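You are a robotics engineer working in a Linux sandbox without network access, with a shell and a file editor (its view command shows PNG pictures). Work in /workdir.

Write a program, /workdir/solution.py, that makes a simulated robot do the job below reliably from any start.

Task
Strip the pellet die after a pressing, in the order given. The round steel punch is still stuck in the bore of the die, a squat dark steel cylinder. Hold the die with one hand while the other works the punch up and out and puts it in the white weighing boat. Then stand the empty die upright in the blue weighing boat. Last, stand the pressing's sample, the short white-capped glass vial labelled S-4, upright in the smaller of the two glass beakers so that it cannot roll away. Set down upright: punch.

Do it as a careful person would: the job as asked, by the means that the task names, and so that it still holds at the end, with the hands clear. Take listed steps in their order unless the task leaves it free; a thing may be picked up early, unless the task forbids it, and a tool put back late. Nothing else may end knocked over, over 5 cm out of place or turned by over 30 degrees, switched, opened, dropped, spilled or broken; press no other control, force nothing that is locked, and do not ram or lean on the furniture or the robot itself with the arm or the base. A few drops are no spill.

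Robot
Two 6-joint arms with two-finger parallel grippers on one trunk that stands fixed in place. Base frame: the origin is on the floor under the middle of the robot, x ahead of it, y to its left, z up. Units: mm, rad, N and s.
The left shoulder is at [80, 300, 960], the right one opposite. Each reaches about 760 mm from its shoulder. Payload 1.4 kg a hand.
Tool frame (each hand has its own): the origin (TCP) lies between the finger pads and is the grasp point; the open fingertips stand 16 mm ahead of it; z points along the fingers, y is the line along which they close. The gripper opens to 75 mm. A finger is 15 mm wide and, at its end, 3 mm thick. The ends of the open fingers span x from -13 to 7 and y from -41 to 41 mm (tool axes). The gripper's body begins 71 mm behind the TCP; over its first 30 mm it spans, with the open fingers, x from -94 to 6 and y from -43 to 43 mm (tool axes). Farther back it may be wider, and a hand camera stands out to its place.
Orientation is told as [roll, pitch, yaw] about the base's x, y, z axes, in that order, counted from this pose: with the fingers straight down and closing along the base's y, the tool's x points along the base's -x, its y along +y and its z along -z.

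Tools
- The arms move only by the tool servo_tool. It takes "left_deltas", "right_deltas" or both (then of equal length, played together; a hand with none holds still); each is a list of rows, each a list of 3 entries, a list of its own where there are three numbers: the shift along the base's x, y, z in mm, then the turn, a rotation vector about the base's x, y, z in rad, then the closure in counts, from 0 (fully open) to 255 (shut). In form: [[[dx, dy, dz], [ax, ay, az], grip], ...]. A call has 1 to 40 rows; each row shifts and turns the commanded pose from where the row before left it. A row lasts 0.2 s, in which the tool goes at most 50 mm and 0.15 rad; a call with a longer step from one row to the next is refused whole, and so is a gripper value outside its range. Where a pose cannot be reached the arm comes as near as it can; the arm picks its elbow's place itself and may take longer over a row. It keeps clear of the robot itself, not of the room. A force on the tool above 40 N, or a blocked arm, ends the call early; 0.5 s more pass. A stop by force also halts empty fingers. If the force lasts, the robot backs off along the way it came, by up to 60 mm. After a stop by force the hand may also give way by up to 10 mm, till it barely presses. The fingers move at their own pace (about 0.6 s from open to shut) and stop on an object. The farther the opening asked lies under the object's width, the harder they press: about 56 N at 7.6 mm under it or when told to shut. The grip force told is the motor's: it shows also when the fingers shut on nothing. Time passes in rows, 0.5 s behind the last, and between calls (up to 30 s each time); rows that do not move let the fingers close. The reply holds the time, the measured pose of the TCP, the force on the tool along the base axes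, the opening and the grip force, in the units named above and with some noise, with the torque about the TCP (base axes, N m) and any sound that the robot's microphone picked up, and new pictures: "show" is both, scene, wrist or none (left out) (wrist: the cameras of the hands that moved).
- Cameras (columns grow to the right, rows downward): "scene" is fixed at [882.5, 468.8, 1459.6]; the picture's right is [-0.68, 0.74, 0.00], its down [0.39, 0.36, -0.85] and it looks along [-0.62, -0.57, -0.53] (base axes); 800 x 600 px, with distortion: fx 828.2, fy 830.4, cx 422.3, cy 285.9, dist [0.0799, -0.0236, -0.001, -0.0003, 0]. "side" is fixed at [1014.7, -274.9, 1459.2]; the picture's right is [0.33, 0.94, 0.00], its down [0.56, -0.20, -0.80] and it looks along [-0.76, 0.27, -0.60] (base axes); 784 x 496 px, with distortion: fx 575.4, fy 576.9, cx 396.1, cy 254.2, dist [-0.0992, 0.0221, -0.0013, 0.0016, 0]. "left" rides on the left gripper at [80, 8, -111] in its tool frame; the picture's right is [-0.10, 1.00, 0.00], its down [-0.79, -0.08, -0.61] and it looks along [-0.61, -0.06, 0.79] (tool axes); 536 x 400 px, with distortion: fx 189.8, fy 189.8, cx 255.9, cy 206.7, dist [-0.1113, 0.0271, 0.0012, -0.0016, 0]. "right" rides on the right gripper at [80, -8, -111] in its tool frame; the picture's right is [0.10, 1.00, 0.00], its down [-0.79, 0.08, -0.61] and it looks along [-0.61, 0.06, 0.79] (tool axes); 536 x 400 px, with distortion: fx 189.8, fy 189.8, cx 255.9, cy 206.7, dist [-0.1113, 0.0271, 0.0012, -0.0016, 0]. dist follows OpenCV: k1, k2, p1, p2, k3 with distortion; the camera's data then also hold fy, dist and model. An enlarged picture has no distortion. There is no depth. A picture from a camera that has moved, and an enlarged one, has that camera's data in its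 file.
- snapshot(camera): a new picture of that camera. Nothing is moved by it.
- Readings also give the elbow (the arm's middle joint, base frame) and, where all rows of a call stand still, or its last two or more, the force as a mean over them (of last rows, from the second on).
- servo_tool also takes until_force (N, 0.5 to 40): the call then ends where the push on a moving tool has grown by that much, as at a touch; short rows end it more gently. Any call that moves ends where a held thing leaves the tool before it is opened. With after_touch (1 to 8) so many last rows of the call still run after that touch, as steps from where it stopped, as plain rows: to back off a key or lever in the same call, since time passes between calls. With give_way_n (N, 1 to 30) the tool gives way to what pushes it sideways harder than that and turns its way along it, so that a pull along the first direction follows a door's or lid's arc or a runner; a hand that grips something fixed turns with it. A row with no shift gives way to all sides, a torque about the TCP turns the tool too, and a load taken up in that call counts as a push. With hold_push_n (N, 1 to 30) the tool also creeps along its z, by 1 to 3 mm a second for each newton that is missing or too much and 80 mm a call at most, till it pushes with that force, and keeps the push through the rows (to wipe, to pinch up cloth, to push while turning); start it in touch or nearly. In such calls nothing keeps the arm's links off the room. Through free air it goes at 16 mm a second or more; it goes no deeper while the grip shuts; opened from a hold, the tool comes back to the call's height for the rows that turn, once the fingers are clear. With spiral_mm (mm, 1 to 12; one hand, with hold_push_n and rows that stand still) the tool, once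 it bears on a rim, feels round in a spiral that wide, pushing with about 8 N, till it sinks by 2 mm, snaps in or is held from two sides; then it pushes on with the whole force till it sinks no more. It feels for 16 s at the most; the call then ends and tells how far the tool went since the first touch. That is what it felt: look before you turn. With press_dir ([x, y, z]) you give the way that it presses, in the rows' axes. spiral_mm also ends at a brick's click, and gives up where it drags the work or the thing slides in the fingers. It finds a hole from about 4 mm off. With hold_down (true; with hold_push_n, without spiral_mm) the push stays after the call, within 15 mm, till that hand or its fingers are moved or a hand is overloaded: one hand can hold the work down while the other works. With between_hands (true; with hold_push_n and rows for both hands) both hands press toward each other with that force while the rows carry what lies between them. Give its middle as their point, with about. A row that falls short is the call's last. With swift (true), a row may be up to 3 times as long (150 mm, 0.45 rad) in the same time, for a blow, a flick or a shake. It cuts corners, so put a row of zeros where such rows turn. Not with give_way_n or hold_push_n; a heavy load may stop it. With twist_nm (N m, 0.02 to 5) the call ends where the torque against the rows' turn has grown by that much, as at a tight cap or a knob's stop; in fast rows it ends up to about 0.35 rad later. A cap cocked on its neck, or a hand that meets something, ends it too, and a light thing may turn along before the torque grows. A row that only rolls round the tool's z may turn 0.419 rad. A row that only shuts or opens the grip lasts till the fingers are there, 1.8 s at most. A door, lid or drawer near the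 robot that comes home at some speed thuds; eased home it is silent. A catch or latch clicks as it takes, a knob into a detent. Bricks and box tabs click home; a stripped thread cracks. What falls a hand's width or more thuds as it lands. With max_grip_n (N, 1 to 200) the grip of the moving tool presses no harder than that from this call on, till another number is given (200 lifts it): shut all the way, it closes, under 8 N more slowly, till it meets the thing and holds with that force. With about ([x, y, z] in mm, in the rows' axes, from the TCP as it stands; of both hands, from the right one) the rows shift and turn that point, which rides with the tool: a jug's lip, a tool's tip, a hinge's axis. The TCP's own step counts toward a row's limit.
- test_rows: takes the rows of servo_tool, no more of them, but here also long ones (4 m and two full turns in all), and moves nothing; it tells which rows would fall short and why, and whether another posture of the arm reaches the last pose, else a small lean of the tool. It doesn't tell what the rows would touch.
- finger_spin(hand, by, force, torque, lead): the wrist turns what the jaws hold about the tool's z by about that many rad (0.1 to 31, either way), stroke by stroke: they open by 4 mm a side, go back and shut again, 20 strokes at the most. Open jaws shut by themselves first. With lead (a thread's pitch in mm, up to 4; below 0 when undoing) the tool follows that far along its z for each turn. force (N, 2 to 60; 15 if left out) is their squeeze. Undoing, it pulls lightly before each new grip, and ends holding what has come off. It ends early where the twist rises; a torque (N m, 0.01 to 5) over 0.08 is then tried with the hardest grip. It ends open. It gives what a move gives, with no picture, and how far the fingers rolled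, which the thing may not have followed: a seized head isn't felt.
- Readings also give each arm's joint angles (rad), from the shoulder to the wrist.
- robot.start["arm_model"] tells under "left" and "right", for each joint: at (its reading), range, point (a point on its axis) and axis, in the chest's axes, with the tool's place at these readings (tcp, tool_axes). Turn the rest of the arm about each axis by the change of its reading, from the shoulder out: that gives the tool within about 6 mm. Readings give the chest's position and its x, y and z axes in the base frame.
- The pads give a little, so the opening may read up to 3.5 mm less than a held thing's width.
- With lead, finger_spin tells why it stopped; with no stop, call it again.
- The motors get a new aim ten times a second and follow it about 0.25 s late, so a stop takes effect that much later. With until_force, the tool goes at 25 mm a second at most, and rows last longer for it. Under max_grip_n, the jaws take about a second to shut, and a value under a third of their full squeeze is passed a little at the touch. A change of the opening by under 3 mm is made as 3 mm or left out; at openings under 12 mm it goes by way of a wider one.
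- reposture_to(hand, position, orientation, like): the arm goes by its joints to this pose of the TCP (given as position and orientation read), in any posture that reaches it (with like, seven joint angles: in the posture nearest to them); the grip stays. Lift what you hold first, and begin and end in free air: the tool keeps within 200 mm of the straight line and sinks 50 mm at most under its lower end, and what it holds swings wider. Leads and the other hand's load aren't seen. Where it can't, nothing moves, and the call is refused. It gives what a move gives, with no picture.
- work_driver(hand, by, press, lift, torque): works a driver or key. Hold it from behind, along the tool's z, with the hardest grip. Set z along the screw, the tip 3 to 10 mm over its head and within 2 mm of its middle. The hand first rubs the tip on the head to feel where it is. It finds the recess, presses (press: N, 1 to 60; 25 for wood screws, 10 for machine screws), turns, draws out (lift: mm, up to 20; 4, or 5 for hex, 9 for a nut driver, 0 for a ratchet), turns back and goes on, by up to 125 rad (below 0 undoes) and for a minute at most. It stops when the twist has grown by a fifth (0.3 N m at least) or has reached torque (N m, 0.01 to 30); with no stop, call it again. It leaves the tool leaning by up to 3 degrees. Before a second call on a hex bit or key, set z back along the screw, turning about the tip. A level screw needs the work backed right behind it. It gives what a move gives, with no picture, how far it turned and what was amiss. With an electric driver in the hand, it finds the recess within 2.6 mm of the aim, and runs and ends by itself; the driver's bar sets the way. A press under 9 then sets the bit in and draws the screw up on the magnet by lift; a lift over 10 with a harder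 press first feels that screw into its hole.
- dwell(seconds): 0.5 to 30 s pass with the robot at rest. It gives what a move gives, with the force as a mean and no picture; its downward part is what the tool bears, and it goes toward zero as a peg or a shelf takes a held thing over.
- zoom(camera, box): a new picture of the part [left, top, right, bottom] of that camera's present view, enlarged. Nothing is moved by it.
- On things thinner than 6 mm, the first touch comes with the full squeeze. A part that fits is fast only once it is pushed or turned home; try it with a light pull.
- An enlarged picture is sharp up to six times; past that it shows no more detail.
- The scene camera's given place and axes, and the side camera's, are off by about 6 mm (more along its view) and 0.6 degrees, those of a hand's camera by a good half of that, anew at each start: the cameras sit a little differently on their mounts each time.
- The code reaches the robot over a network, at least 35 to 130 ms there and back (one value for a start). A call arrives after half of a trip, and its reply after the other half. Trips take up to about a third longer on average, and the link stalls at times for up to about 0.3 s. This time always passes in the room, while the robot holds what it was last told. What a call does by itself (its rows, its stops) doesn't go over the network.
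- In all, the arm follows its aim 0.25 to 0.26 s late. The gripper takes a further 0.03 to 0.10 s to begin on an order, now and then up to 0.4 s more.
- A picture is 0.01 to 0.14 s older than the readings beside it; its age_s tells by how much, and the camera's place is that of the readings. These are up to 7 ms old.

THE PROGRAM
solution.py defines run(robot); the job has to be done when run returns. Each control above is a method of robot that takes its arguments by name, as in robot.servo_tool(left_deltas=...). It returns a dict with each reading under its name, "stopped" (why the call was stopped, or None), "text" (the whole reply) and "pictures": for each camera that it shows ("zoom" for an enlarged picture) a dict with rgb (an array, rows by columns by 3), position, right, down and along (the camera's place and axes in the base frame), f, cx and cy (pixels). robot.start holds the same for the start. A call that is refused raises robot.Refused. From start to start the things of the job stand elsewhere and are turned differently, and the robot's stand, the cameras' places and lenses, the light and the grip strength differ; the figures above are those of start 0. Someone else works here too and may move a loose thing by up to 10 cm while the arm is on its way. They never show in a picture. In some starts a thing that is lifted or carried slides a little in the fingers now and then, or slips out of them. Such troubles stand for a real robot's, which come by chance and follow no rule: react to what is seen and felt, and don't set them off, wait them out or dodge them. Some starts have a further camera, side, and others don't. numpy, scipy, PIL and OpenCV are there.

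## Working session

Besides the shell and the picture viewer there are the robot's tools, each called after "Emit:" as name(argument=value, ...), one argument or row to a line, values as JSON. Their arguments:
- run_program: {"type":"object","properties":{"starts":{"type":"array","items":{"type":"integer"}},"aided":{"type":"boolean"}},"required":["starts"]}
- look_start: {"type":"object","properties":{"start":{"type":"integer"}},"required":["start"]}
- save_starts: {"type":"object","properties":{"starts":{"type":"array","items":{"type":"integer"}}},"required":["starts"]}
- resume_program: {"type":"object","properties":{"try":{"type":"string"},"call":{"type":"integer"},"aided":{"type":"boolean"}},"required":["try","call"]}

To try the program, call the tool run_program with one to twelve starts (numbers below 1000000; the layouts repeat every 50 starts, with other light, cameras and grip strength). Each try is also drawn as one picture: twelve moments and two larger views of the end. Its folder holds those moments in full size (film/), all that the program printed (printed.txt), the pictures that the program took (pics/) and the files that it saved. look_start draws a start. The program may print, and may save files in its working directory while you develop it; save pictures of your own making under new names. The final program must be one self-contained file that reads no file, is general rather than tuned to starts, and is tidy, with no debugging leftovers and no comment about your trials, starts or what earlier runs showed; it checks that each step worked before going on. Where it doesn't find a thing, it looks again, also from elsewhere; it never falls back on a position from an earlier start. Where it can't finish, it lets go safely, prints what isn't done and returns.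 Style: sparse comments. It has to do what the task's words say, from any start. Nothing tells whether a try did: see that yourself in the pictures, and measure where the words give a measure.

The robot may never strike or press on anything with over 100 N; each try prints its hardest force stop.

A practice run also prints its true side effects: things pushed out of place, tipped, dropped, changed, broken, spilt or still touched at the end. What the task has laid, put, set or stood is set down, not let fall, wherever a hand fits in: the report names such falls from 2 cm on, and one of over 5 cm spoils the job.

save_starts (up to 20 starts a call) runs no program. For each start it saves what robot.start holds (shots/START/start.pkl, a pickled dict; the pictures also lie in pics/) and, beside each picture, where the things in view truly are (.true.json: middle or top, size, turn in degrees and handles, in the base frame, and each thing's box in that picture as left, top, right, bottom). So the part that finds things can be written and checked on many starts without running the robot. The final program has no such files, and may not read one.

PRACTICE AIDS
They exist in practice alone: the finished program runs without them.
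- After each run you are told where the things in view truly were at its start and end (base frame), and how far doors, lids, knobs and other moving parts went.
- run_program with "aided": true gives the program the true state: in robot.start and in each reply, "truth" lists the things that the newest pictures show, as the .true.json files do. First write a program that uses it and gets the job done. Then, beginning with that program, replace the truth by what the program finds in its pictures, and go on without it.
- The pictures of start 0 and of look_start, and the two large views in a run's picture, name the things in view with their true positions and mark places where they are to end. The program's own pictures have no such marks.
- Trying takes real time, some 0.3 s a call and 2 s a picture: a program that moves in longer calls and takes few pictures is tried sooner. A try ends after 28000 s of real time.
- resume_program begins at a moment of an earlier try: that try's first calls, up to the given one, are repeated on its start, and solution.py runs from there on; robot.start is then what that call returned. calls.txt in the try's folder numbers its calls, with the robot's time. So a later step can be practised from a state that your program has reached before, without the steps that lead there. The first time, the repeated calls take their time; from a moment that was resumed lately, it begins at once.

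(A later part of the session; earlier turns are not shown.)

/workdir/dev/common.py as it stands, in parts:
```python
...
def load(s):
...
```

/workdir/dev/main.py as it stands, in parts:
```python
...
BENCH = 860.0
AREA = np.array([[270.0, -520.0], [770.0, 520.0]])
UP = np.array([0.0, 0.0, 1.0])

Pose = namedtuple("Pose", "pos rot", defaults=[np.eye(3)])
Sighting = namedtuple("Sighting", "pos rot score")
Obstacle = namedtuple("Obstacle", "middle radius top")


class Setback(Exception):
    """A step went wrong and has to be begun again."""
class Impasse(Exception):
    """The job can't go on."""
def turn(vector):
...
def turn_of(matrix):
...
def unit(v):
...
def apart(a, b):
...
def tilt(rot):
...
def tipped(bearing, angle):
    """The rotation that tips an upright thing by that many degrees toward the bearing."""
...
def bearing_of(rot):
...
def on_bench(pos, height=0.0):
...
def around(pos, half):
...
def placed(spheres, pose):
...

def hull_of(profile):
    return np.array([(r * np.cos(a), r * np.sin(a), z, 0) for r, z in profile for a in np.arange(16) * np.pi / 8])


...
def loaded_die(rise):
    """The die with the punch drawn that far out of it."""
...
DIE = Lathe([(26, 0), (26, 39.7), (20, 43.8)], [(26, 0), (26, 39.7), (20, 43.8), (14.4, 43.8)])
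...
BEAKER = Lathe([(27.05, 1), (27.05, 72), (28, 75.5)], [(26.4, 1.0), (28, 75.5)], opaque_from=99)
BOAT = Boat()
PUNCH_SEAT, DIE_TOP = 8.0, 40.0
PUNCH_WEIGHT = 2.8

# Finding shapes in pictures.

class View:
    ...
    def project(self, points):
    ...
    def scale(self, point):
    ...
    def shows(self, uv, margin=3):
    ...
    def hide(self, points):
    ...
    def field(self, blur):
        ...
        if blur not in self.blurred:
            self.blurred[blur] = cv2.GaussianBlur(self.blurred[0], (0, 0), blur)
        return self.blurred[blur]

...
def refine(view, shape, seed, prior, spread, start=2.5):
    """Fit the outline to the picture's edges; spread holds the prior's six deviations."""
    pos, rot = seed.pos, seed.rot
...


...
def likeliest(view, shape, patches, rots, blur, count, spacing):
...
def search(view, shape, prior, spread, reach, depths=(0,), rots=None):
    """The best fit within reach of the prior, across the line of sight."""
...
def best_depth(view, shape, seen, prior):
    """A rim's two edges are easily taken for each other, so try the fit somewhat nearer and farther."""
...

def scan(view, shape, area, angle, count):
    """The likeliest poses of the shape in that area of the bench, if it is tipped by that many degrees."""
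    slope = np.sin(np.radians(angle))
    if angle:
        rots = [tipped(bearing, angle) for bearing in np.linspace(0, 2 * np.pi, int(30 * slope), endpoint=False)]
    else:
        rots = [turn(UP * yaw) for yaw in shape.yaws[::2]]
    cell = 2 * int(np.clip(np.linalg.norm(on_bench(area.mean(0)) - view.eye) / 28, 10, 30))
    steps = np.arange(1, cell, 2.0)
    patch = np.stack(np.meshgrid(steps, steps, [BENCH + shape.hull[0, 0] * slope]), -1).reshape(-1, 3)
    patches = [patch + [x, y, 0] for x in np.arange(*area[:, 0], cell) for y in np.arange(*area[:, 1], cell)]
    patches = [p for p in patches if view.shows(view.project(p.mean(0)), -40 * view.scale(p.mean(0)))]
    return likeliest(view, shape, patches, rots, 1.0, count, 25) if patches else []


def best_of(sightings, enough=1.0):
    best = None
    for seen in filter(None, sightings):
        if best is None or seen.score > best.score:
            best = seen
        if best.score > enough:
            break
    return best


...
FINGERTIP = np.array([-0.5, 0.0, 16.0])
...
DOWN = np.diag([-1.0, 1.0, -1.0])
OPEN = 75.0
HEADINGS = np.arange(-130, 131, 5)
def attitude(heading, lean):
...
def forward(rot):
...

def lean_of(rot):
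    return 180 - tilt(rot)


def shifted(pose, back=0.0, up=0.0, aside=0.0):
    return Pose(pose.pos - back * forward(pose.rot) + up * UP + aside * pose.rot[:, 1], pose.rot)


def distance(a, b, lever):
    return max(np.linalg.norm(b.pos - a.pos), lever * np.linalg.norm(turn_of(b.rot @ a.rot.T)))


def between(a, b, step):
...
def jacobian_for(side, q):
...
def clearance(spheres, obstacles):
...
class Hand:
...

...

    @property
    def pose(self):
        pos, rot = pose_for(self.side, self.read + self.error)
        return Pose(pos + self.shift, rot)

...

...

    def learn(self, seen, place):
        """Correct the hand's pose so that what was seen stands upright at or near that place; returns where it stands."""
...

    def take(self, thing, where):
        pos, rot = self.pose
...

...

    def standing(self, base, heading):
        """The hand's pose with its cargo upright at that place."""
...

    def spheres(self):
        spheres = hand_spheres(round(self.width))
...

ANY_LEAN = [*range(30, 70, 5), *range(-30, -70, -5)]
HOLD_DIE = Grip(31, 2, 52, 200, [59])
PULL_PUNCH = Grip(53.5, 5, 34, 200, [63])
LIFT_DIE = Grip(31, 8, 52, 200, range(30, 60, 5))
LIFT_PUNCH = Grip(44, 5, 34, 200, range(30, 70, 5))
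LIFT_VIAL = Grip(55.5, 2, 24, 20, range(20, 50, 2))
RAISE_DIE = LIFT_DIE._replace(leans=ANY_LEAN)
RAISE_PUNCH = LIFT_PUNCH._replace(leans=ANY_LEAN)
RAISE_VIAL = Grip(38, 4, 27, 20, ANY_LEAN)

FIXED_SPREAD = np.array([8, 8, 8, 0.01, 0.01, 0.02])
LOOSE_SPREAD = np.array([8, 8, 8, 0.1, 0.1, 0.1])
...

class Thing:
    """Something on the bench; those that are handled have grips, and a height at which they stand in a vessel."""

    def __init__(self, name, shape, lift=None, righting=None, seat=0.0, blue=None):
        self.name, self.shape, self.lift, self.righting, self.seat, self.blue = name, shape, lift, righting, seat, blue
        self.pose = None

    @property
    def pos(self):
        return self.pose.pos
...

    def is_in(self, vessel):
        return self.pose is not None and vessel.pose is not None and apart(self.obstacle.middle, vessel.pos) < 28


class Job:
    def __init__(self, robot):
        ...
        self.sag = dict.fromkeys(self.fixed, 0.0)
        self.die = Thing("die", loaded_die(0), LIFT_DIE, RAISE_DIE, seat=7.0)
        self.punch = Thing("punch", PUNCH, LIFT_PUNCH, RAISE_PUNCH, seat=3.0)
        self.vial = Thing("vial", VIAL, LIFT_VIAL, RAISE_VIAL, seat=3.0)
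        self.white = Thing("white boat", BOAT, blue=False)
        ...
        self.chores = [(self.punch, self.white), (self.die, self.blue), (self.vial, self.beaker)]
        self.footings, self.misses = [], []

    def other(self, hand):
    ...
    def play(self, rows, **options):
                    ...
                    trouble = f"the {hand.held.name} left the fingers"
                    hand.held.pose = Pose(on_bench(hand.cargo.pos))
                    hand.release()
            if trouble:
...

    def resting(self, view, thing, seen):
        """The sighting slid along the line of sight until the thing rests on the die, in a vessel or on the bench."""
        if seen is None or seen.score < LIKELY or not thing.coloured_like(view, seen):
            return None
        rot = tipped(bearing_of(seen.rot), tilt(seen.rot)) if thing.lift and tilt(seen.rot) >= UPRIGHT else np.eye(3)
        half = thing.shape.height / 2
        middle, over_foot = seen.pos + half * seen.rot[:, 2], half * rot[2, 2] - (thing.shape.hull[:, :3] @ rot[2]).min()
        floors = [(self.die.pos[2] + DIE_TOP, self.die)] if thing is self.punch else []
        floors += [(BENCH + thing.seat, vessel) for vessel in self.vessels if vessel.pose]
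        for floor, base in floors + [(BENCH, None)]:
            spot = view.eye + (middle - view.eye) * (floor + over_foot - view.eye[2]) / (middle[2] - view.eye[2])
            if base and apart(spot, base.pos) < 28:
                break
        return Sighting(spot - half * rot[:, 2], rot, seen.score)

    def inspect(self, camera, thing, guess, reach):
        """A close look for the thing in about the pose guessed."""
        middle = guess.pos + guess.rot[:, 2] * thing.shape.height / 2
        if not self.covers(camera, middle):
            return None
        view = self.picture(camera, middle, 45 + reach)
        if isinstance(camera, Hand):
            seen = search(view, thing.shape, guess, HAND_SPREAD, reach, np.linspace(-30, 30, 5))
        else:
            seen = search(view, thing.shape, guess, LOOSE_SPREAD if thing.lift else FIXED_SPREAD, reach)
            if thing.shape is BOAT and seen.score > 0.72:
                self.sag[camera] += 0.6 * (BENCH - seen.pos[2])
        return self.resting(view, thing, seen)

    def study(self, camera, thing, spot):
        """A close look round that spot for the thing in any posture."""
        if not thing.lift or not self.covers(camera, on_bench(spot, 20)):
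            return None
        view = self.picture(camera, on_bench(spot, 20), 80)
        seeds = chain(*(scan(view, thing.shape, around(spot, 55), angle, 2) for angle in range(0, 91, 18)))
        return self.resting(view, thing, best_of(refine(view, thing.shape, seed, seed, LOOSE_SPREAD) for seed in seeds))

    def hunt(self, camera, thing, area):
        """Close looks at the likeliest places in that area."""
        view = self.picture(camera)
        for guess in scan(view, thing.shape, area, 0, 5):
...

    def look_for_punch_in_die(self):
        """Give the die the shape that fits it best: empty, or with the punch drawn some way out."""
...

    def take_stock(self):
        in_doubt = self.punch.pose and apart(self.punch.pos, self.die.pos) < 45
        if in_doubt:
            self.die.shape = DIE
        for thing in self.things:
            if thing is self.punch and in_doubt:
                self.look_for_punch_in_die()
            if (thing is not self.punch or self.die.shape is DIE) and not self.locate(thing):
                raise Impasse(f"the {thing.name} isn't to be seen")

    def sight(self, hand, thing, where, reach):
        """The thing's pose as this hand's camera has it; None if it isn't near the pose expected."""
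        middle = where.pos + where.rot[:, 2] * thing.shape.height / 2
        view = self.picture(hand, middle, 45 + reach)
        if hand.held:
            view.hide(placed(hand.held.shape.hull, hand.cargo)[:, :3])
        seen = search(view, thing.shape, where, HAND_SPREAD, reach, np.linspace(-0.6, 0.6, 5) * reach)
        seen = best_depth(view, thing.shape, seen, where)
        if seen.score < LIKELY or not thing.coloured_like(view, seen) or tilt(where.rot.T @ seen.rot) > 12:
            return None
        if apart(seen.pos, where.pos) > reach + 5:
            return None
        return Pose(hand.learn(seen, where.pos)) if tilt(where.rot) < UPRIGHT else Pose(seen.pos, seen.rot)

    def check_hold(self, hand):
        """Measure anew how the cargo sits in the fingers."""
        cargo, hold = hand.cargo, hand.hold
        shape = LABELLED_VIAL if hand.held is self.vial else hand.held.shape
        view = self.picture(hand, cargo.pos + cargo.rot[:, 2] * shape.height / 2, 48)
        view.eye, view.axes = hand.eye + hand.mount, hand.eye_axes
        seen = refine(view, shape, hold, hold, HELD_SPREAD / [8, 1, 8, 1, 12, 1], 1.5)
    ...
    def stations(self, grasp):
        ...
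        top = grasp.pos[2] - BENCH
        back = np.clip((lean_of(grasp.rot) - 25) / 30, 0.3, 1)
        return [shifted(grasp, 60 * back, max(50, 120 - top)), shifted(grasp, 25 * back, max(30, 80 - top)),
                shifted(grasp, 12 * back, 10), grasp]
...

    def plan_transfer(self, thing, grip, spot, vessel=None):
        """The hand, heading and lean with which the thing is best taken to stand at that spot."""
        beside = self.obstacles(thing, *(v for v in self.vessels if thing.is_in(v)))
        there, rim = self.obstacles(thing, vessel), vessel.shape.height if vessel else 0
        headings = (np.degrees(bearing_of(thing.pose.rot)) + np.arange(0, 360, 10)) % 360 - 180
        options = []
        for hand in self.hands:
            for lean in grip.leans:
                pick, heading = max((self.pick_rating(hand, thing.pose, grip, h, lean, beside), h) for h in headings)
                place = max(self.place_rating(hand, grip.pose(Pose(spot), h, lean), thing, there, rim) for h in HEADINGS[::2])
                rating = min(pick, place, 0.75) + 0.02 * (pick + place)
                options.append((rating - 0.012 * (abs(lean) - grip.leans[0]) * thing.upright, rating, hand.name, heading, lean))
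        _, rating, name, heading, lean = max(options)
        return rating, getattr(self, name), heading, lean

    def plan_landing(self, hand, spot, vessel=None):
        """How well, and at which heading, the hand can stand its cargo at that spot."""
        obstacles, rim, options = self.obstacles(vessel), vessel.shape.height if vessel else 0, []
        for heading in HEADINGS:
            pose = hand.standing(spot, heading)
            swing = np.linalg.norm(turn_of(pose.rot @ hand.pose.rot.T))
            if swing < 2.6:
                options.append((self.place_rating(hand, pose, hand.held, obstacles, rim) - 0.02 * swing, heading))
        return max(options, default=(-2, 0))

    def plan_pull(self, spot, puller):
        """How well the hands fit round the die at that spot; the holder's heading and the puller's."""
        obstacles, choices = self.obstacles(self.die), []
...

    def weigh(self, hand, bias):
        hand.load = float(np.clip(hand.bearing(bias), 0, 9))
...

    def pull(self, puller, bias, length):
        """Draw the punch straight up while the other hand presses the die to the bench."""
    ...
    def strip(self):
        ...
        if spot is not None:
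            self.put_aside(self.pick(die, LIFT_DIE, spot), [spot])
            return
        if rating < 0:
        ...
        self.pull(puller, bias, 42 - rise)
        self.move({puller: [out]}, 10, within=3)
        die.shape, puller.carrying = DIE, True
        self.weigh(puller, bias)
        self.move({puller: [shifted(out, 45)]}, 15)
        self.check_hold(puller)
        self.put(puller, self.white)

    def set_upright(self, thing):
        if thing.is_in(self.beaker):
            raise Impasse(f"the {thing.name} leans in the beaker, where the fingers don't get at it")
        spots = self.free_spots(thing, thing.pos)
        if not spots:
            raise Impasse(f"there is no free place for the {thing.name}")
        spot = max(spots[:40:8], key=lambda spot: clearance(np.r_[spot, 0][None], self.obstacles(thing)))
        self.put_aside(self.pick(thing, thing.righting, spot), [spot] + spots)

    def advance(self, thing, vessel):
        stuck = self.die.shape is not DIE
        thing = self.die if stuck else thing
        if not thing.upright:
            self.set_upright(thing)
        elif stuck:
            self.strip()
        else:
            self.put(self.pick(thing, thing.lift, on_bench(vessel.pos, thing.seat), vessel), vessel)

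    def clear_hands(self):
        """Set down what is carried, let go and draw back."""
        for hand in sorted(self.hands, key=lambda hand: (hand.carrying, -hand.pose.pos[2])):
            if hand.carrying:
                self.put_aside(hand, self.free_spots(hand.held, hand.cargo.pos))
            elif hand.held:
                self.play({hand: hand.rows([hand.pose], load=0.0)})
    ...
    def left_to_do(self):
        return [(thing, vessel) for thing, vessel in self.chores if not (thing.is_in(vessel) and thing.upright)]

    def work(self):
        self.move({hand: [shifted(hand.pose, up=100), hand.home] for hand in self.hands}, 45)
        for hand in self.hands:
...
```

```bash
cd /workdir; cp dev/main.py dev/main_v3.py; python3 - <<'E'
s=open('dev/main.py').read()
def rep(a,b):
    global s
    assert s.count(a)==1,(s.count(a),a)
    s=s.replace(a,b)
def between(a,b,new):
    global s
    assert s.count(a)==1 and s.count(b)==1,(a,b,s.count(a),s.count(b))
    i,j=s.index(a),s.index(b); assert i<j
    s=s[:i]+new+s[j:]

rep('''def hull_of(profile):''','''def postures(angle):
    """Rotations that tip a thing by that many degrees, all round."""
    count = max(1, int(30 * np.sin(np.radians(angle))))
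    return [tipped(bearing, angle) for bearing in np.arange(count) * 2 * np.pi / count]


def middle_of(shape, pose):
    return pose.pos + pose.rot[:, 2] * shape.height / 2


def from_foot(shape, rot):
    """The way to the base of a shape that rests in this posture, from the floor under its middle."""
    return -np.r_[rot[:2, 2] * shape.height / 2, (shape.hull[:, :3] @ rot[2]).min()]


def hull_of(profile):''')
rep('''            self.blurred[blur] = cv2.GaussianBlur(self.blurred[0], (0, 0), blur)
''','''            field = cv2.GaussianBlur(self.blurred[0], (0, 0), blur)
            self.blurred[blur] = field / np.sqrt((field * field).sum(2, keepdims=True) + (0.8 / blur) ** 2)
''')
between('def scan(view, shape, area, angle, count):','def best_of(sightings','''def scan(view, shape, area, angle, count):
    """The likeliest poses of the shape in that area of the bench, if it is tipped by that many degrees."""
    rots = postures(angle) if angle else [turn(UP * yaw) for yaw in shape.yaws[::2]]
    cell = 2 * int(np.clip(np.linalg.norm(on_bench(area.mean(0)) - view.eye) / 28, 10, 30))
    steps = np.arange(1, cell, 2.0)
    patch = np.stack(np.meshgrid(steps, steps, [BENCH + from_foot(shape, rots[0])[2]]), -1).reshape(-1, 3)
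    patches = [patch + [x, y, 0] for x in np.arange(*area[:, 0], cell) for y in np.arange(*area[:, 1], cell)]
    patches = [p for p in patches if view.shows(view.project(p.mean(0)), -40 * view.scale(p.mean(0)))]
    return likeliest(view, shape, patches, rots, 1.0, count, 25) if patches else []


def any_posture(view, shape, spot):
    """The best fit near that spot on the bench, be the shape upright, leaning, lying or upside down."""
    steps = np.arange(-44, 45, 2.0)
    feet = on_bench(spot) + np.stack(np.meshgrid(steps, steps, [0]), -1).reshape(-1, 3)
    seeds = []
    for angle, count in ((0, 3), (20, 2), (40, 2), (57, 2), (73, 3), (LYING, 8), (105, 2), (180, 2)):
        found = chain(*(likeliest(view, shape, [feet + from_foot(shape, rot)], [rot], 1.0, 3, 4) for rot in postures(angle)))
        seeds += sorted(found, key=lambda seed: -seed.score)[:count]
    return best_of(refine(view, shape, seed, seed, LOOSE_SPREAD) for seed in seeds)


''')
# constants move up
between('FIXED_SPREAD = np.array','class Thing:','''ROUNDS = 20


''')
rep('''# Finding shapes in pictures.
''','''# Finding shapes in pictures. A spread holds how far a fit may stray from its prior: three shifts and three turns.

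FIXED_SPREAD = np.array([8, 8, 8, 0.01, 0.01, 0.02])
LOOSE_SPREAD = np.array([8, 8, 8, 0.1, 0.1, 0.1])
HAND_SPREAD = np.array([15, 15, 15, 0.06, 0.06, 0.1])
HELD_SPREAD = np.array([8, 0.7, 8, 0.01, 0.12, 0.01])
LIKELY, FAIR, SURE = 0.45, 0.54, 0.64

''')
rep('''    """Fit the outline to the picture's edges; spread holds the prior's six deviations."""''','''    """Fit the outline to the picture's edges."""''')
rep('''UP = np.array([0.0, 0.0, 1.0])
''','''UP = np.array([0.0, 0.0, 1.0])
UPRIGHT, LYING = 8, 88
''')
rep('''def lean_of(rot):
    return 180 - tilt(rot)
''','''def lean_of(rot):
    return float(np.degrees(np.arctan2(rot[:, 2] @ forward(rot), -rot[2, 2])))


def landing(shape, hold, foot, heading, lying=False):
    """The hand's pose in which what it holds rests at that place."""
    axis = hold.rot[:, 2]
    across = unit([0, 1, 0] - axis[1] * axis)
    posture = turn(UP * np.radians(heading)) @ tipped(0, lying * np.copysign(LYING, -axis[0]))
    rot = posture @ np.array([np.cross(across, axis), across, axis])
    return Pose(foot + from_foot(shape, posture) - rot @ hold.pos, rot)
''')
between('    def learn(self, seen, place):','    def take(self, thing, where):','''    def learn(self, seen, where):
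        """Correct the hand's pose so that what was seen comes near the pose expected; returns the thing's pose."""
        moved = min(np.linalg.norm(self.read - self.looked_from), 1.0)
        self.looked_from = self.read
        self.doubt = self.doubt + np.diag(np.square(np.array([1, 1, 1, 3, 3, 3]) * (0.001 + 0.005 * moved)))
        old, upright = self.pose, tilt(where.rot) < UPRIGHT
        j = jacobian_for(self.side, self.read + self.error)
        effect = np.r_[j[:3] + np.cross(j[3:].T, seen.pos - old.pos).T, j[3:5]]
        miss = np.r_[where.pos - seen.pos, np.cross(seen.rot[:, 2], where.rot[:, 2])[:2]]
        noise = np.diag(np.square([12, 12, 0.7, 0.012, 0.012] if upright else [12, 12, 3, 0.15, 0.15]))
        gain = self.doubt @ effect.T @ np.linalg.inv(effect @ self.doubt @ effect.T + noise)
        self.error = self.error + gain @ miss
        self.doubt = self.doubt - gain @ effect @ self.doubt
        spin = self.pose.rot @ old.rot.T
        unshifted = self.pose.pos + spin @ (seen.pos - old.pos) - self.shift
        self.shift = np.clip(where.pos - unshifted, -18, 18) * [1, 1, 0]
        pos = unshifted + self.shift
        return Pose(np.r_[pos[:2], where.pos[2]]) if upright else Pose(pos, spin @ seen.rot)

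''')
between('    def standing(self, base, heading):','    def spheres(self):','''    def landing(self, foot, heading, lying=False):
        return landing(self.held.shape, self.hold, foot, heading, lying)

''')
rep('''    @property
    def opening(self):
        return min(self.width + 22, OPEN)
''','''    def hold(self, lean):
        pos, rot = self.pose(Pose(np.zeros(3)), 0, lean)
        return Pose(-rot.T @ pos, rot.T)

    @property
    def opening(self):
        return min(self.width + 22, OPEN)
''')
between('ANY_LEAN = [','ROUNDS = 20','''ANY_LEAN = [*range(30, 70, 5), *range(-30, -70, -5)]
CROSSWISE = [*range(70, 155, 10), *range(-70, -155, -10)]
HOLD_DIE = Grip(31, 2, 52, 200, [59])
PULL_PUNCH = Grip(53.5, 5, 34, 200, [63])
LIFT_DIE = Grip(31, 8, 52, 200, range(30, 60, 5))
LIFT_PUNCH = Grip(44, 5, 34, 200, range(30, 70, 5))
LIFT_VIAL = Grip(55.5, 2, 24, 20, range(20, 50, 2))
DIE_GRIPS = LIFT_DIE, LIFT_DIE._replace(leans=ANY_LEAN), Grip(20, 8, 52, 200, CROSSWISE)
PUNCH_GRIPS = LIFT_PUNCH, LIFT_PUNCH._replace(leans=ANY_LEAN), Grip(18, 5, 28.4, 200, CROSSWISE)
VIAL_GRIPS = LIFT_VIAL, Grip(38, 4, 27, 20, ANY_LEAN), Grip(24, 4, 27, 20, CROSSWISE)
''')
between('class Thing:','    @property\n    def pos(self):','''class Thing:
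    """Something on the bench. What is handled has grips to lift it, to stand it up and to lay it down."""

    def __init__(self, name, shape, grips=(None, None, None), seat=0.0, blue=None):
        self.name, self.shape, self.seat, self.blue = name, shape, seat, blue
        self.lift, self.righting, self.laying = grips
        self.pose, self.dropped = None, False

''')
rep('''    def is_in(self, vessel):
        return self.pose is not None and vessel.pose is not None and apart(self.obstacle.middle, vessel.pos) < 28
''','''    def is_in(self, vessel, within=28):
        return bool(self.pose and vessel.pose) and apart(self.obstacle.middle, vessel.pos) < within
''')
rep('loaded_die(0), LIFT_DIE, RAISE_DIE, seat','loaded_die(0), DIE_GRIPS, seat')
rep('PUNCH, LIFT_PUNCH, RAISE_PUNCH, seat','PUNCH, PUNCH_GRIPS, seat')
rep('VIAL, LIFT_VIAL, RAISE_VIAL, seat=3.0','VIAL, VIAL_GRIPS, seat=4.0')
rep('''        self.footings, self.misses = [], []
''','''        self.footings, self.misses, self.pinning = [], [], []
''')
rep('''                    hand.held.pose = Pose(on_bench(hand.cargo.pos))
''','''                    hand.held.pose, hand.held.dropped = Pose(on_bench(hand.cargo.pos)), True
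''')
between('    def resting(self, view, thing, seen):','    def look_for_punch_in_die(self):','''    def resting(self, view, thing, seen):
        """The sighting slid along the line of sight until the thing rests on the die, in a vessel or on the bench."""
        if seen is None or seen.score < LIKELY or not thing.coloured_like(view, seen):
            return None
        rot = tipped(bearing_of(seen.rot), tilt(seen.rot)) if thing.lift and tilt(seen.rot) >= UPRIGHT else np.eye(3)
        ray = middle_of(thing.shape, seen) - view.eye
        over_foot = middle_of(thing.shape, Pose(from_foot(thing.shape, rot), rot))[2]
        floors = [(self.die.pos[2] + DIE_TOP, self.die)] if thing is self.punch and tilt(rot) < UPRIGHT else []
        floors += [(BENCH + thing.seat, vessel) for vessel in self.vessels if vessel.pose]
        for floor, base in floors + [(BENCH, None)]:
            foot = view.eye + ray * (floor + over_foot - view.eye[2]) / ray[2] - over_foot * UP
            if base and apart(foot, base.pos) < 28:
                break
        return Sighting(foot + from_foot(thing.shape, rot), rot, seen.score)

    def inspect(self, camera, thing, guess, reach):
        """A close look for the thing in about the pose guessed."""
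        middle = middle_of(thing.shape, guess)
        if not self.covers(camera, middle):
            return None
        view = self.picture(camera, middle, 45 + reach)
        if isinstance(camera, Hand):
            seen = search(view, thing.shape, guess, HAND_SPREAD, reach, np.linspace(-30, 30, 5))
        else:
            seen = search(view, thing.shape, guess, LOOSE_SPREAD if thing.lift else FIXED_SPREAD, reach)
            if thing.shape is BOAT and seen.score > 0.72:
                self.sag[camera] += 0.6 * (BENCH - seen.pos[2])
        return self.resting(view, thing, seen)

    def study(self, camera, thing, guess):
        """A close look round the place guessed for the thing in any posture."""
        spot = on_bench(middle_of(thing.shape, guess), 20)
        if not thing.lift or not self.covers(camera, spot):
            return None
        view = self.picture(camera, spot, 80)
        return self.resting(view, thing, any_posture(view, thing.shape, spot))

    def hunt(self, camera, thing, area):
        """Close looks at the likeliest places in that area; a thing that was handled may have fallen over."""
        view = self.picture(camera)
        guesses = [guess for guess in scan(view, thing.shape, area, 0, 7) if thing.coloured_like(view, guess)]
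        if not (thing.lift and thing.pose):
            yield from (self.inspect(camera, thing, guess, 12) for guess in guesses)
            return
        studied = []
        for guess in sorted(guesses + scan(view, thing.shape, area, LYING, 10), key=lambda guess: -guess.score):
            spot = middle_of(thing.shape, guess)
            if len(studied) < 5 and all(apart(spot, other) > 35 for other in studied):
                studied.append(spot)
                yield self.study(camera, thing, guess)

    def from_above(self, hand, spot, height, looks):
        """The best of those looks, taken with the hand that high over the spot."""
        heading = np.degrees(np.arctan2(spot[1] - 300 * hand.side, spot[0] - 60))
        poses = [Pose(on_bench([min(spot[0], 570), spot[1]], height), attitude(heading, lean)) for lean in (5, 15, 30)]
        self.move({hand: self.route(hand, next((p for p in poses if hand.ease(p) > 0.2), poses[-1]), 35)}, 45)
        seen = best_of(looks, SURE)
        self.park(hand)
        return seen

    def rounds_of_looks(self, thing, wide):
        """From where the thing was last seen to the whole bench; for a thing not seen yet, all in one round."""
        area = around(thing.pos, 300) if thing.pose else AREA
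        afar = chain.from_iterable(self.hunt(camera, thing, area) for camera in self.fixed)
        by_hand = (self.from_above(hand, [x, 150 * hand.side], 170, self.hunt(hand, thing, area))
                   for x in (400, 520) for hand in self.hands)
        if not thing.pose:
            return [chain(afar, by_hand)]
        there = chain((self.inspect(camera, thing, thing.pose, 20) for camera in self.fixed),
                      (self.study(camera, thing, thing.pose) for camera in self.fixed))
        near = chain.from_iterable(self.hunt(camera, thing, around(thing.pos, 140)) for camera in self.fixed)
        return [there, near, afar, by_hand] if wide else [there, near]

    def plausible(self, thing, seen):
        """Whether the sighting tells nothing that would call for a second look."""
        if seen.score > SURE or not (thing.lift and thing.pose):
            return True
        return not thing.dropped and tilt(seen.rot) < UPRIGHT and apart(seen.pos, thing.pos) < 25

    def locate(self, thing, wide=True):
        best = None
        for looks in self.rounds_of_looks(thing, wide):
            seen = best_of(looks, SURE)
            settled = seen and self.plausible(thing, seen)
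            if seen and not settled:
                hand = self.left if seen.pos[1] > 0 else self.right
                second = map(self.study, [hand], [thing], [seen])
                seen = best_of([seen, self.from_above(hand, middle_of(thing.shape, seen), 120, second)])
            best = best_of([best, seen])
            if settled or best and best.score > FAIR:
                break
        if best:
            thing.pose = Pose(best.pos, best.rot)
            self.footings.append(best.pos[:2])
        return best is not None

''')
between('    def take_stock(self):','    def check_hold(self, hand):','''    def take_stock(self):
        """Find everything anew. A boat that isn't found lying flat may be tipped by what rests on its rim."""
        in_doubt = self.punch.pose and apart(self.punch.pos, self.die.pos) < 45
        if in_doubt:
            self.die.shape = DIE
        self.pinning = []
        for thing in self.things:
            if thing is self.punch and in_doubt:
                self.look_for_punch_in_die()
            if thing is self.punch and self.die.shape is not DIE:
                continue
            loads = [load for load, _ in self.chores if thing in self.vessels and load.is_in(thing, 65)]
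            if not self.locate(thing, wide=not loads):
                if not loads:
                    raise Impasse(f"the {thing.name} isn't to be seen")
                self.pinning += loads if thing.shape is BOAT else []

    def sight(self, hand, thing, where, reach):
        """The thing's pose as this hand's camera has it; None if it isn't near the pose expected."""
        view = self.picture(hand, middle_of(thing.shape, where), 45 + reach)
        if hand.held:
            view.hide(placed(hand.held.shape.hull, hand.cargo)[:, :3])
        seen = search(view, thing.shape, where, HAND_SPREAD, reach, np.linspace(-0.6, 0.6, 5) * reach)
        seen = best_depth(view, thing.shape, seen, where)
        enough = LIKELY if tilt(where.rot) < UPRIGHT else 0.38
        if seen.score < enough or not thing.coloured_like(view, seen) or tilt(where.rot.T @ seen.rot) > 12:
            return None
        return hand.learn(seen, where) if apart(seen.pos, where.pos) < reach + 5 else None

''')
rep('''        view = self.picture(hand, cargo.pos + cargo.rot[:, 2] * shape.height / 2, 48)''','''        view = self.picture(hand, middle_of(shape, cargo), 48)''')
rep('''        back = np.clip((lean_of(grasp.rot) - 25) / 30, 0.3, 1)
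''','''        back = np.interp(lean_of(grasp.rot), [-40, 15, 34, 55], [-0.3, 0.3, 0.3, 1])
''')
between('    def plan_transfer(self, thing, grip','    def plan_pull(self, spot, puller):','''    def plan_transfer(self, thing, grip, spot, vessel=None):
        """How well, and with which hand, heading and lean, the thing is best taken to that spot."""
        beside = self.obstacles(thing, *(v for v in self.vessels if thing.is_in(v)))
        there, rim = self.obstacles(thing, vessel), vessel.shape.height if vessel else 0
        headings = (np.degrees(bearing_of(thing.pose.rot)) + np.arange(0, 360, 10)) % 360 - 180
        options = []
        for lean in grip.leans:
            landings = [landing(thing.shape, grip.hold(lean), spot, h, grip is thing.laying) for h in HEADINGS[::2]]
            for hand in self.hands:
                pick, heading = max((self.pick_rating(hand, thing.pose, grip, h, lean, beside), h) for h in headings)
                place = max(self.place_rating(hand, pose, thing, there, rim) for pose in landings)
                rating = min(pick, place, 0.75) + 0.02 * (pick + place)
                options.append((rating - 0.012 * (abs(lean) - grip.leans[0]) * thing.upright, rating, hand.name, heading, lean))
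        _, rating, name, heading, lean = max(options)
        return Plan(rating, grip, getattr(self, name), heading, lean)

    def plan_landing(self, hand, spot, vessel=None, lying=False):
        """How well, and at which heading, the hand can put its cargo down at that spot."""
        obstacles, rim, options = self.obstacles(vessel), vessel.shape.height if vessel else 0, []
        for heading in HEADINGS:
            pose = hand.landing(spot, heading, lying)
            swing = np.linalg.norm(turn_of(pose.rot @ hand.pose.rot.T))
            if swing < 2.6:
                options.append((self.place_rating(hand, pose, hand.held, obstacles, rim) - 0.02 * swing, heading))
        return max(options, default=(-2, 0))

''')
rep('''Obstacle = namedtuple("Obstacle", "middle radius top")
''','''Obstacle = namedtuple("Obstacle", "middle radius top")
Plan = namedtuple("Plan", "rating grip hand heading lean")
''')
between('    def weigh(self, hand, bias):','    def pull(self, puller, bias, length):','''    def pick(self, thing, plan):
        """Lift the thing as planned; returns the hand that carries it."""
        rating, grip, hand, heading, lean = plan
        if rating < (-0.3 if grip is thing.lift else -0.65):
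            raise Impasse(f"no hand has room and reach to move the {thing.name}")
        where = self.approach(hand, thing, grip, heading, lean, thing.pose, range(4))
        bias, grasp = hand.bias, hand.pose
        self.close_on(hand, thing, grip, where)
        hand.carrying = True
        self.move({hand: [shifted(grasp, up=14)]}, 7, within=3)
        hand.load = float(np.clip(hand.bearing(bias), 0, 9))
        self.check_hold(hand)
        return hand

    def set_down(self, hand, pose, gap):
        """Lower the cargo until it bears on what is under it, and let go."""
        self.move({hand: [shifted(pose, up=5)]}, 8, within=1.3)
        self.play({hand: hand.rows([shifted(pose, up=-1)], 1.5, load=-0.6)})
        above = hand.pose.pos[2] - pose.pos[2]
        if above > 7:
            raise Setback(f"the {hand.held.name} doesn't go all the way down")
        hand.held.pose, hand.held.dropped = Pose(hand.cargo.pos - above * UP, pose.rot @ hand.hold.rot), False
        self.let_go(hand, gap)

    def let_go(self, hand, gap):
        here = hand.pose
        hand.release()
        self.grip(hand, min(hand.width + gap, OPEN))
        hand.load = 0.0
        self.move({hand: [shifted(here, up=50)]}, 12)

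    def pose_in(self, hand, vessel, spot, heading, height):
        """The hand's pose with its cargo that high over the spot; in the beaker the fingers have to fit in as well."""
        pose = hand.landing(on_bench(spot, height), heading)
        if vessel is not self.beaker:
            return pose
        lean, tips = lean_of(pose.rot), pose.pos + pose.rot @ FINGERTIP
        past = (tips - spot) @ forward(pose.rot)
        too_deep = BENCH + BEAKER.height - (22 - 0.2 * lean) - tips[2]
        return shifted(pose, -np.clip(0.48 * (lean - 14.5) - past, 0, 8), max(too_deep, 0))

    def sight_vessel(self, hand, vessel):
        """Carry the cargo low to the vessel's side; returns the vessel's pose and the heading for it."""
        for attempt in range(4):
            rating, heading = self.plan_landing(hand, on_bench(vessel.pos, hand.held.seat), vessel)
            if rating < -0.3:
                raise Setback(f"the {hand.name} hand doesn't get at the {vessel.name}")
            low = hand.landing(on_bench(vessel.pos, 34 if vessel.shape is BOAT else 15), heading)
            looks = [shifted(low, back, 0, side * aside) for back, aside in ((25, 70), (60, 55)) for side in (1, -1)]
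            routes = [self.route(hand, look, 18) for look in looks if hand.ease(look) > 0.1]
            routes.sort(key=lambda route: 2 * route[-1].pos[2] + apart(route[-1].pos, hand.pose.pos))
            routes.append(self.route(hand, low, 18))
            self.move({hand: routes[attempt % 2 and len(routes) > 1]}, 25)
            where = self.sight(hand, vessel, vessel.pose, 30)
            if where:
                return where, heading
            if not self.locate(vessel, wide=False):
                break
        raise Setback(f"the {vessel.name} isn't where it was")

    def put(self, hand, vessel):
        """Stand the cargo in the vessel."""
        vessel.pose, heading = self.sight_vessel(hand, vessel)
        self.check_hold(hand)
        over = self.pose_in(hand, vessel, vessel.pos, heading, vessel.shape.height + 8)
        self.move({hand: self.route(hand, over, 11) + [over]}, 18, within=4)
        if vessel is self.beaker:
            self.move({hand: [self.pose_in(hand, vessel, vessel.pos, heading, 22)]}, 14, within=2)
        where = self.sight(hand, vessel, vessel.pose, 10)
        if where is None:
            raise Setback(f"the {vessel.name} isn't where it was")
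        vessel.pose = where
        self.check_hold(hand)
        self.set_down(hand, self.pose_in(hand, vessel, where.pos, heading, hand.held.seat), 3.5 if vessel is self.beaker else 13)

    def put_aside(self, hand, spots):
        """Put the cargo on the first of those spots that suits the hand, else on the best; what is held crosswise is laid."""
        lying, options = tilt(DOWN @ hand.hold.rot) > 68, []
        for spot in spots[:80]:
            options.append((*self.plan_landing(hand, spot, lying=lying), spot))
            if options[-1][0] > 0.4:
                break
        rating, heading, spot = max(options, key=lambda option: option[0], default=(-1, 0, None))
        if rating < -0.3:
            raise Setback(f"there is no free place for the {hand.held.name}")
        over = hand.landing(spot + 15 * UP, heading, lying)
        self.move({hand: self.route(hand, over, 20) + [over]}, 25, within=3)
        self.check_hold(hand)
        self.set_down(hand, hand.landing(spot, heading, lying), 13)

''')
rep('''            self.put_aside(self.pick(die, LIFT_DIE, spot), [spot])
''','''            self.put_aside(self.pick(die, self.plan_transfer(die, die.lift, spot)), [spot])
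''')
rep('''        self.move({puller: [out]}, 10, within=3)
        die.shape, puller.carrying = DIE, True
        self.weigh(puller, bias)
        self.move({puller: [shifted(out, 45)]}, 15)
        self.check_hold(puller)
        self.put(puller, self.white)
''','''        die.shape, puller.carrying, puller.load = DIE, True, PUNCH_WEIGHT
        self.move({puller: [out, shifted(out, 50)]}, 13)
        self.put(puller, self.white)
''')
between('    def set_upright(self, thing):','    def clear_hands(self):','''    def set_upright(self, thing):
        """Stand the thing on a free place; if no hand can do that from how it lies, lay it down anew."""
        if thing.is_in(self.beaker):
            raise Impasse(f"the {thing.name} leans in the beaker, where the fingers don't get at it")
        spots = self.free_spots(thing, thing.pos)
        if not spots:
            raise Impasse(f"there is no free place for the {thing.name}")
        spot = max(spots[:40:8], key=lambda spot: clearance(np.r_[spot, 0][None], self.obstacles(thing)))
        plan = self.plan_transfer(thing, thing.righting, spot)
        if plan.rating < 0 and not thing.upright:
            plan = max(plan, self.plan_transfer(thing, thing.laying, spot), key=lambda plan: plan.rating)
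        self.put_aside(self.pick(thing, plan), [spot] + spots)

    def advance(self, thing, vessel):
        stuck = self.die.shape is not DIE
        thing = self.pinning[0] if self.pinning else self.die if stuck else thing
        if self.pinning or not thing.upright:
            self.set_upright(thing)
        elif stuck:
            self.strip()
        else:
            plan = self.plan_transfer(thing, thing.lift, on_bench(vessel.pos, thing.seat), vessel)
            self.put(self.pick(thing, plan), vessel)

''')
rep('''        return [(thing, vessel) for thing, vessel in self.chores if not (thing.is_in(vessel) and thing.upright)]
''','''        return [(thing, vessel) for thing, vessel in self.chores
                if not (thing.is_in(vessel) and thing.upright) or thing in self.pinning
                or thing.dropped and vessel.shape is BOAT]
''')
open('dev/main.py','w').write(s)
E
grep -n "standing\|weigh(\|hunt_from\|RAISE\|FAIR" dev/main.py; cat dev/t5.py
```

```text
186:LIKELY, FAIR, SURE = 0.45, 0.54, 0.64
885:            if settled or best and best.score > FAIR:
from main import *
from common import load,layout
import time,sys
class R: pass
for s in range(int(sys.argv[1]),int(sys.argv[2])):
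    r=R(); r.start=load(s); j=Job(r); lay=layout(s); t=time.time()
    for h in j.hands: h.read=h.aim=joints_for(h.side,h.home)
    for k in ('die','white','blue','vial','beaker'): getattr(j,k).pose=Pose(on_bench(lay[k]['centre'])); j.footings.append(getattr(j,k).pos[:2])
    a=j.plan_pull(j.die.pos,j.left); mv=''
    if a[0]<0.45:
        spot=j.roomier_spot(j.left,a[0])
        if spot is None: mv='NO SPOT'
        else:
            p=j.plan_transfer(j.die,LIFT_DIE,spot); mv='move %.2f by %s (%.2f)'%(a[0],(spot-j.die.pos)[:2].astype(int),p[0]); j.die.pose=Pose(spot); a=j.plan_pull(spot,j.left)
    j.die.shape=DIE
    j.right.read=joints_for(-1,HOLD_DIE.pose(j.die.pose,a[1],59)); j.right.width=52
    j.left.read=joints_for(1,PULL_PUNCH.pose(j.die.pose,a[2],63)); j.left.take(j.punch,Pose(j.die.pos+8*UP)); j.left.carrying=True
    w=j.plan_landing(j.left,j.white.pos+3*UP,j.white); j.left.release(); j.punch.pose=j.white.pose
    for h in j.hands: h.read=h.aim=joints_for(h.side,h.home)
    b=j.plan_transfer(j.die,LIFT_DIE,j.blue.pos+7*UP,j.blue); j.die.pose=j.blue.pose
    c=j.plan_transfer(j.vial,LIFT_VIAL,j.beaker.pos+3*UP,j.beaker)
    print(s,'pull %.2f %d %d'%a,'white %.2f %d'%w,'| die %.2f'%b[0],b[1].name[0],'%d %d'%b[2:],'| vial %.2f'%c[0],c[1].name[0],'%d %d'%c[2:],round(time.time()-t),mv,flush=True)
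```

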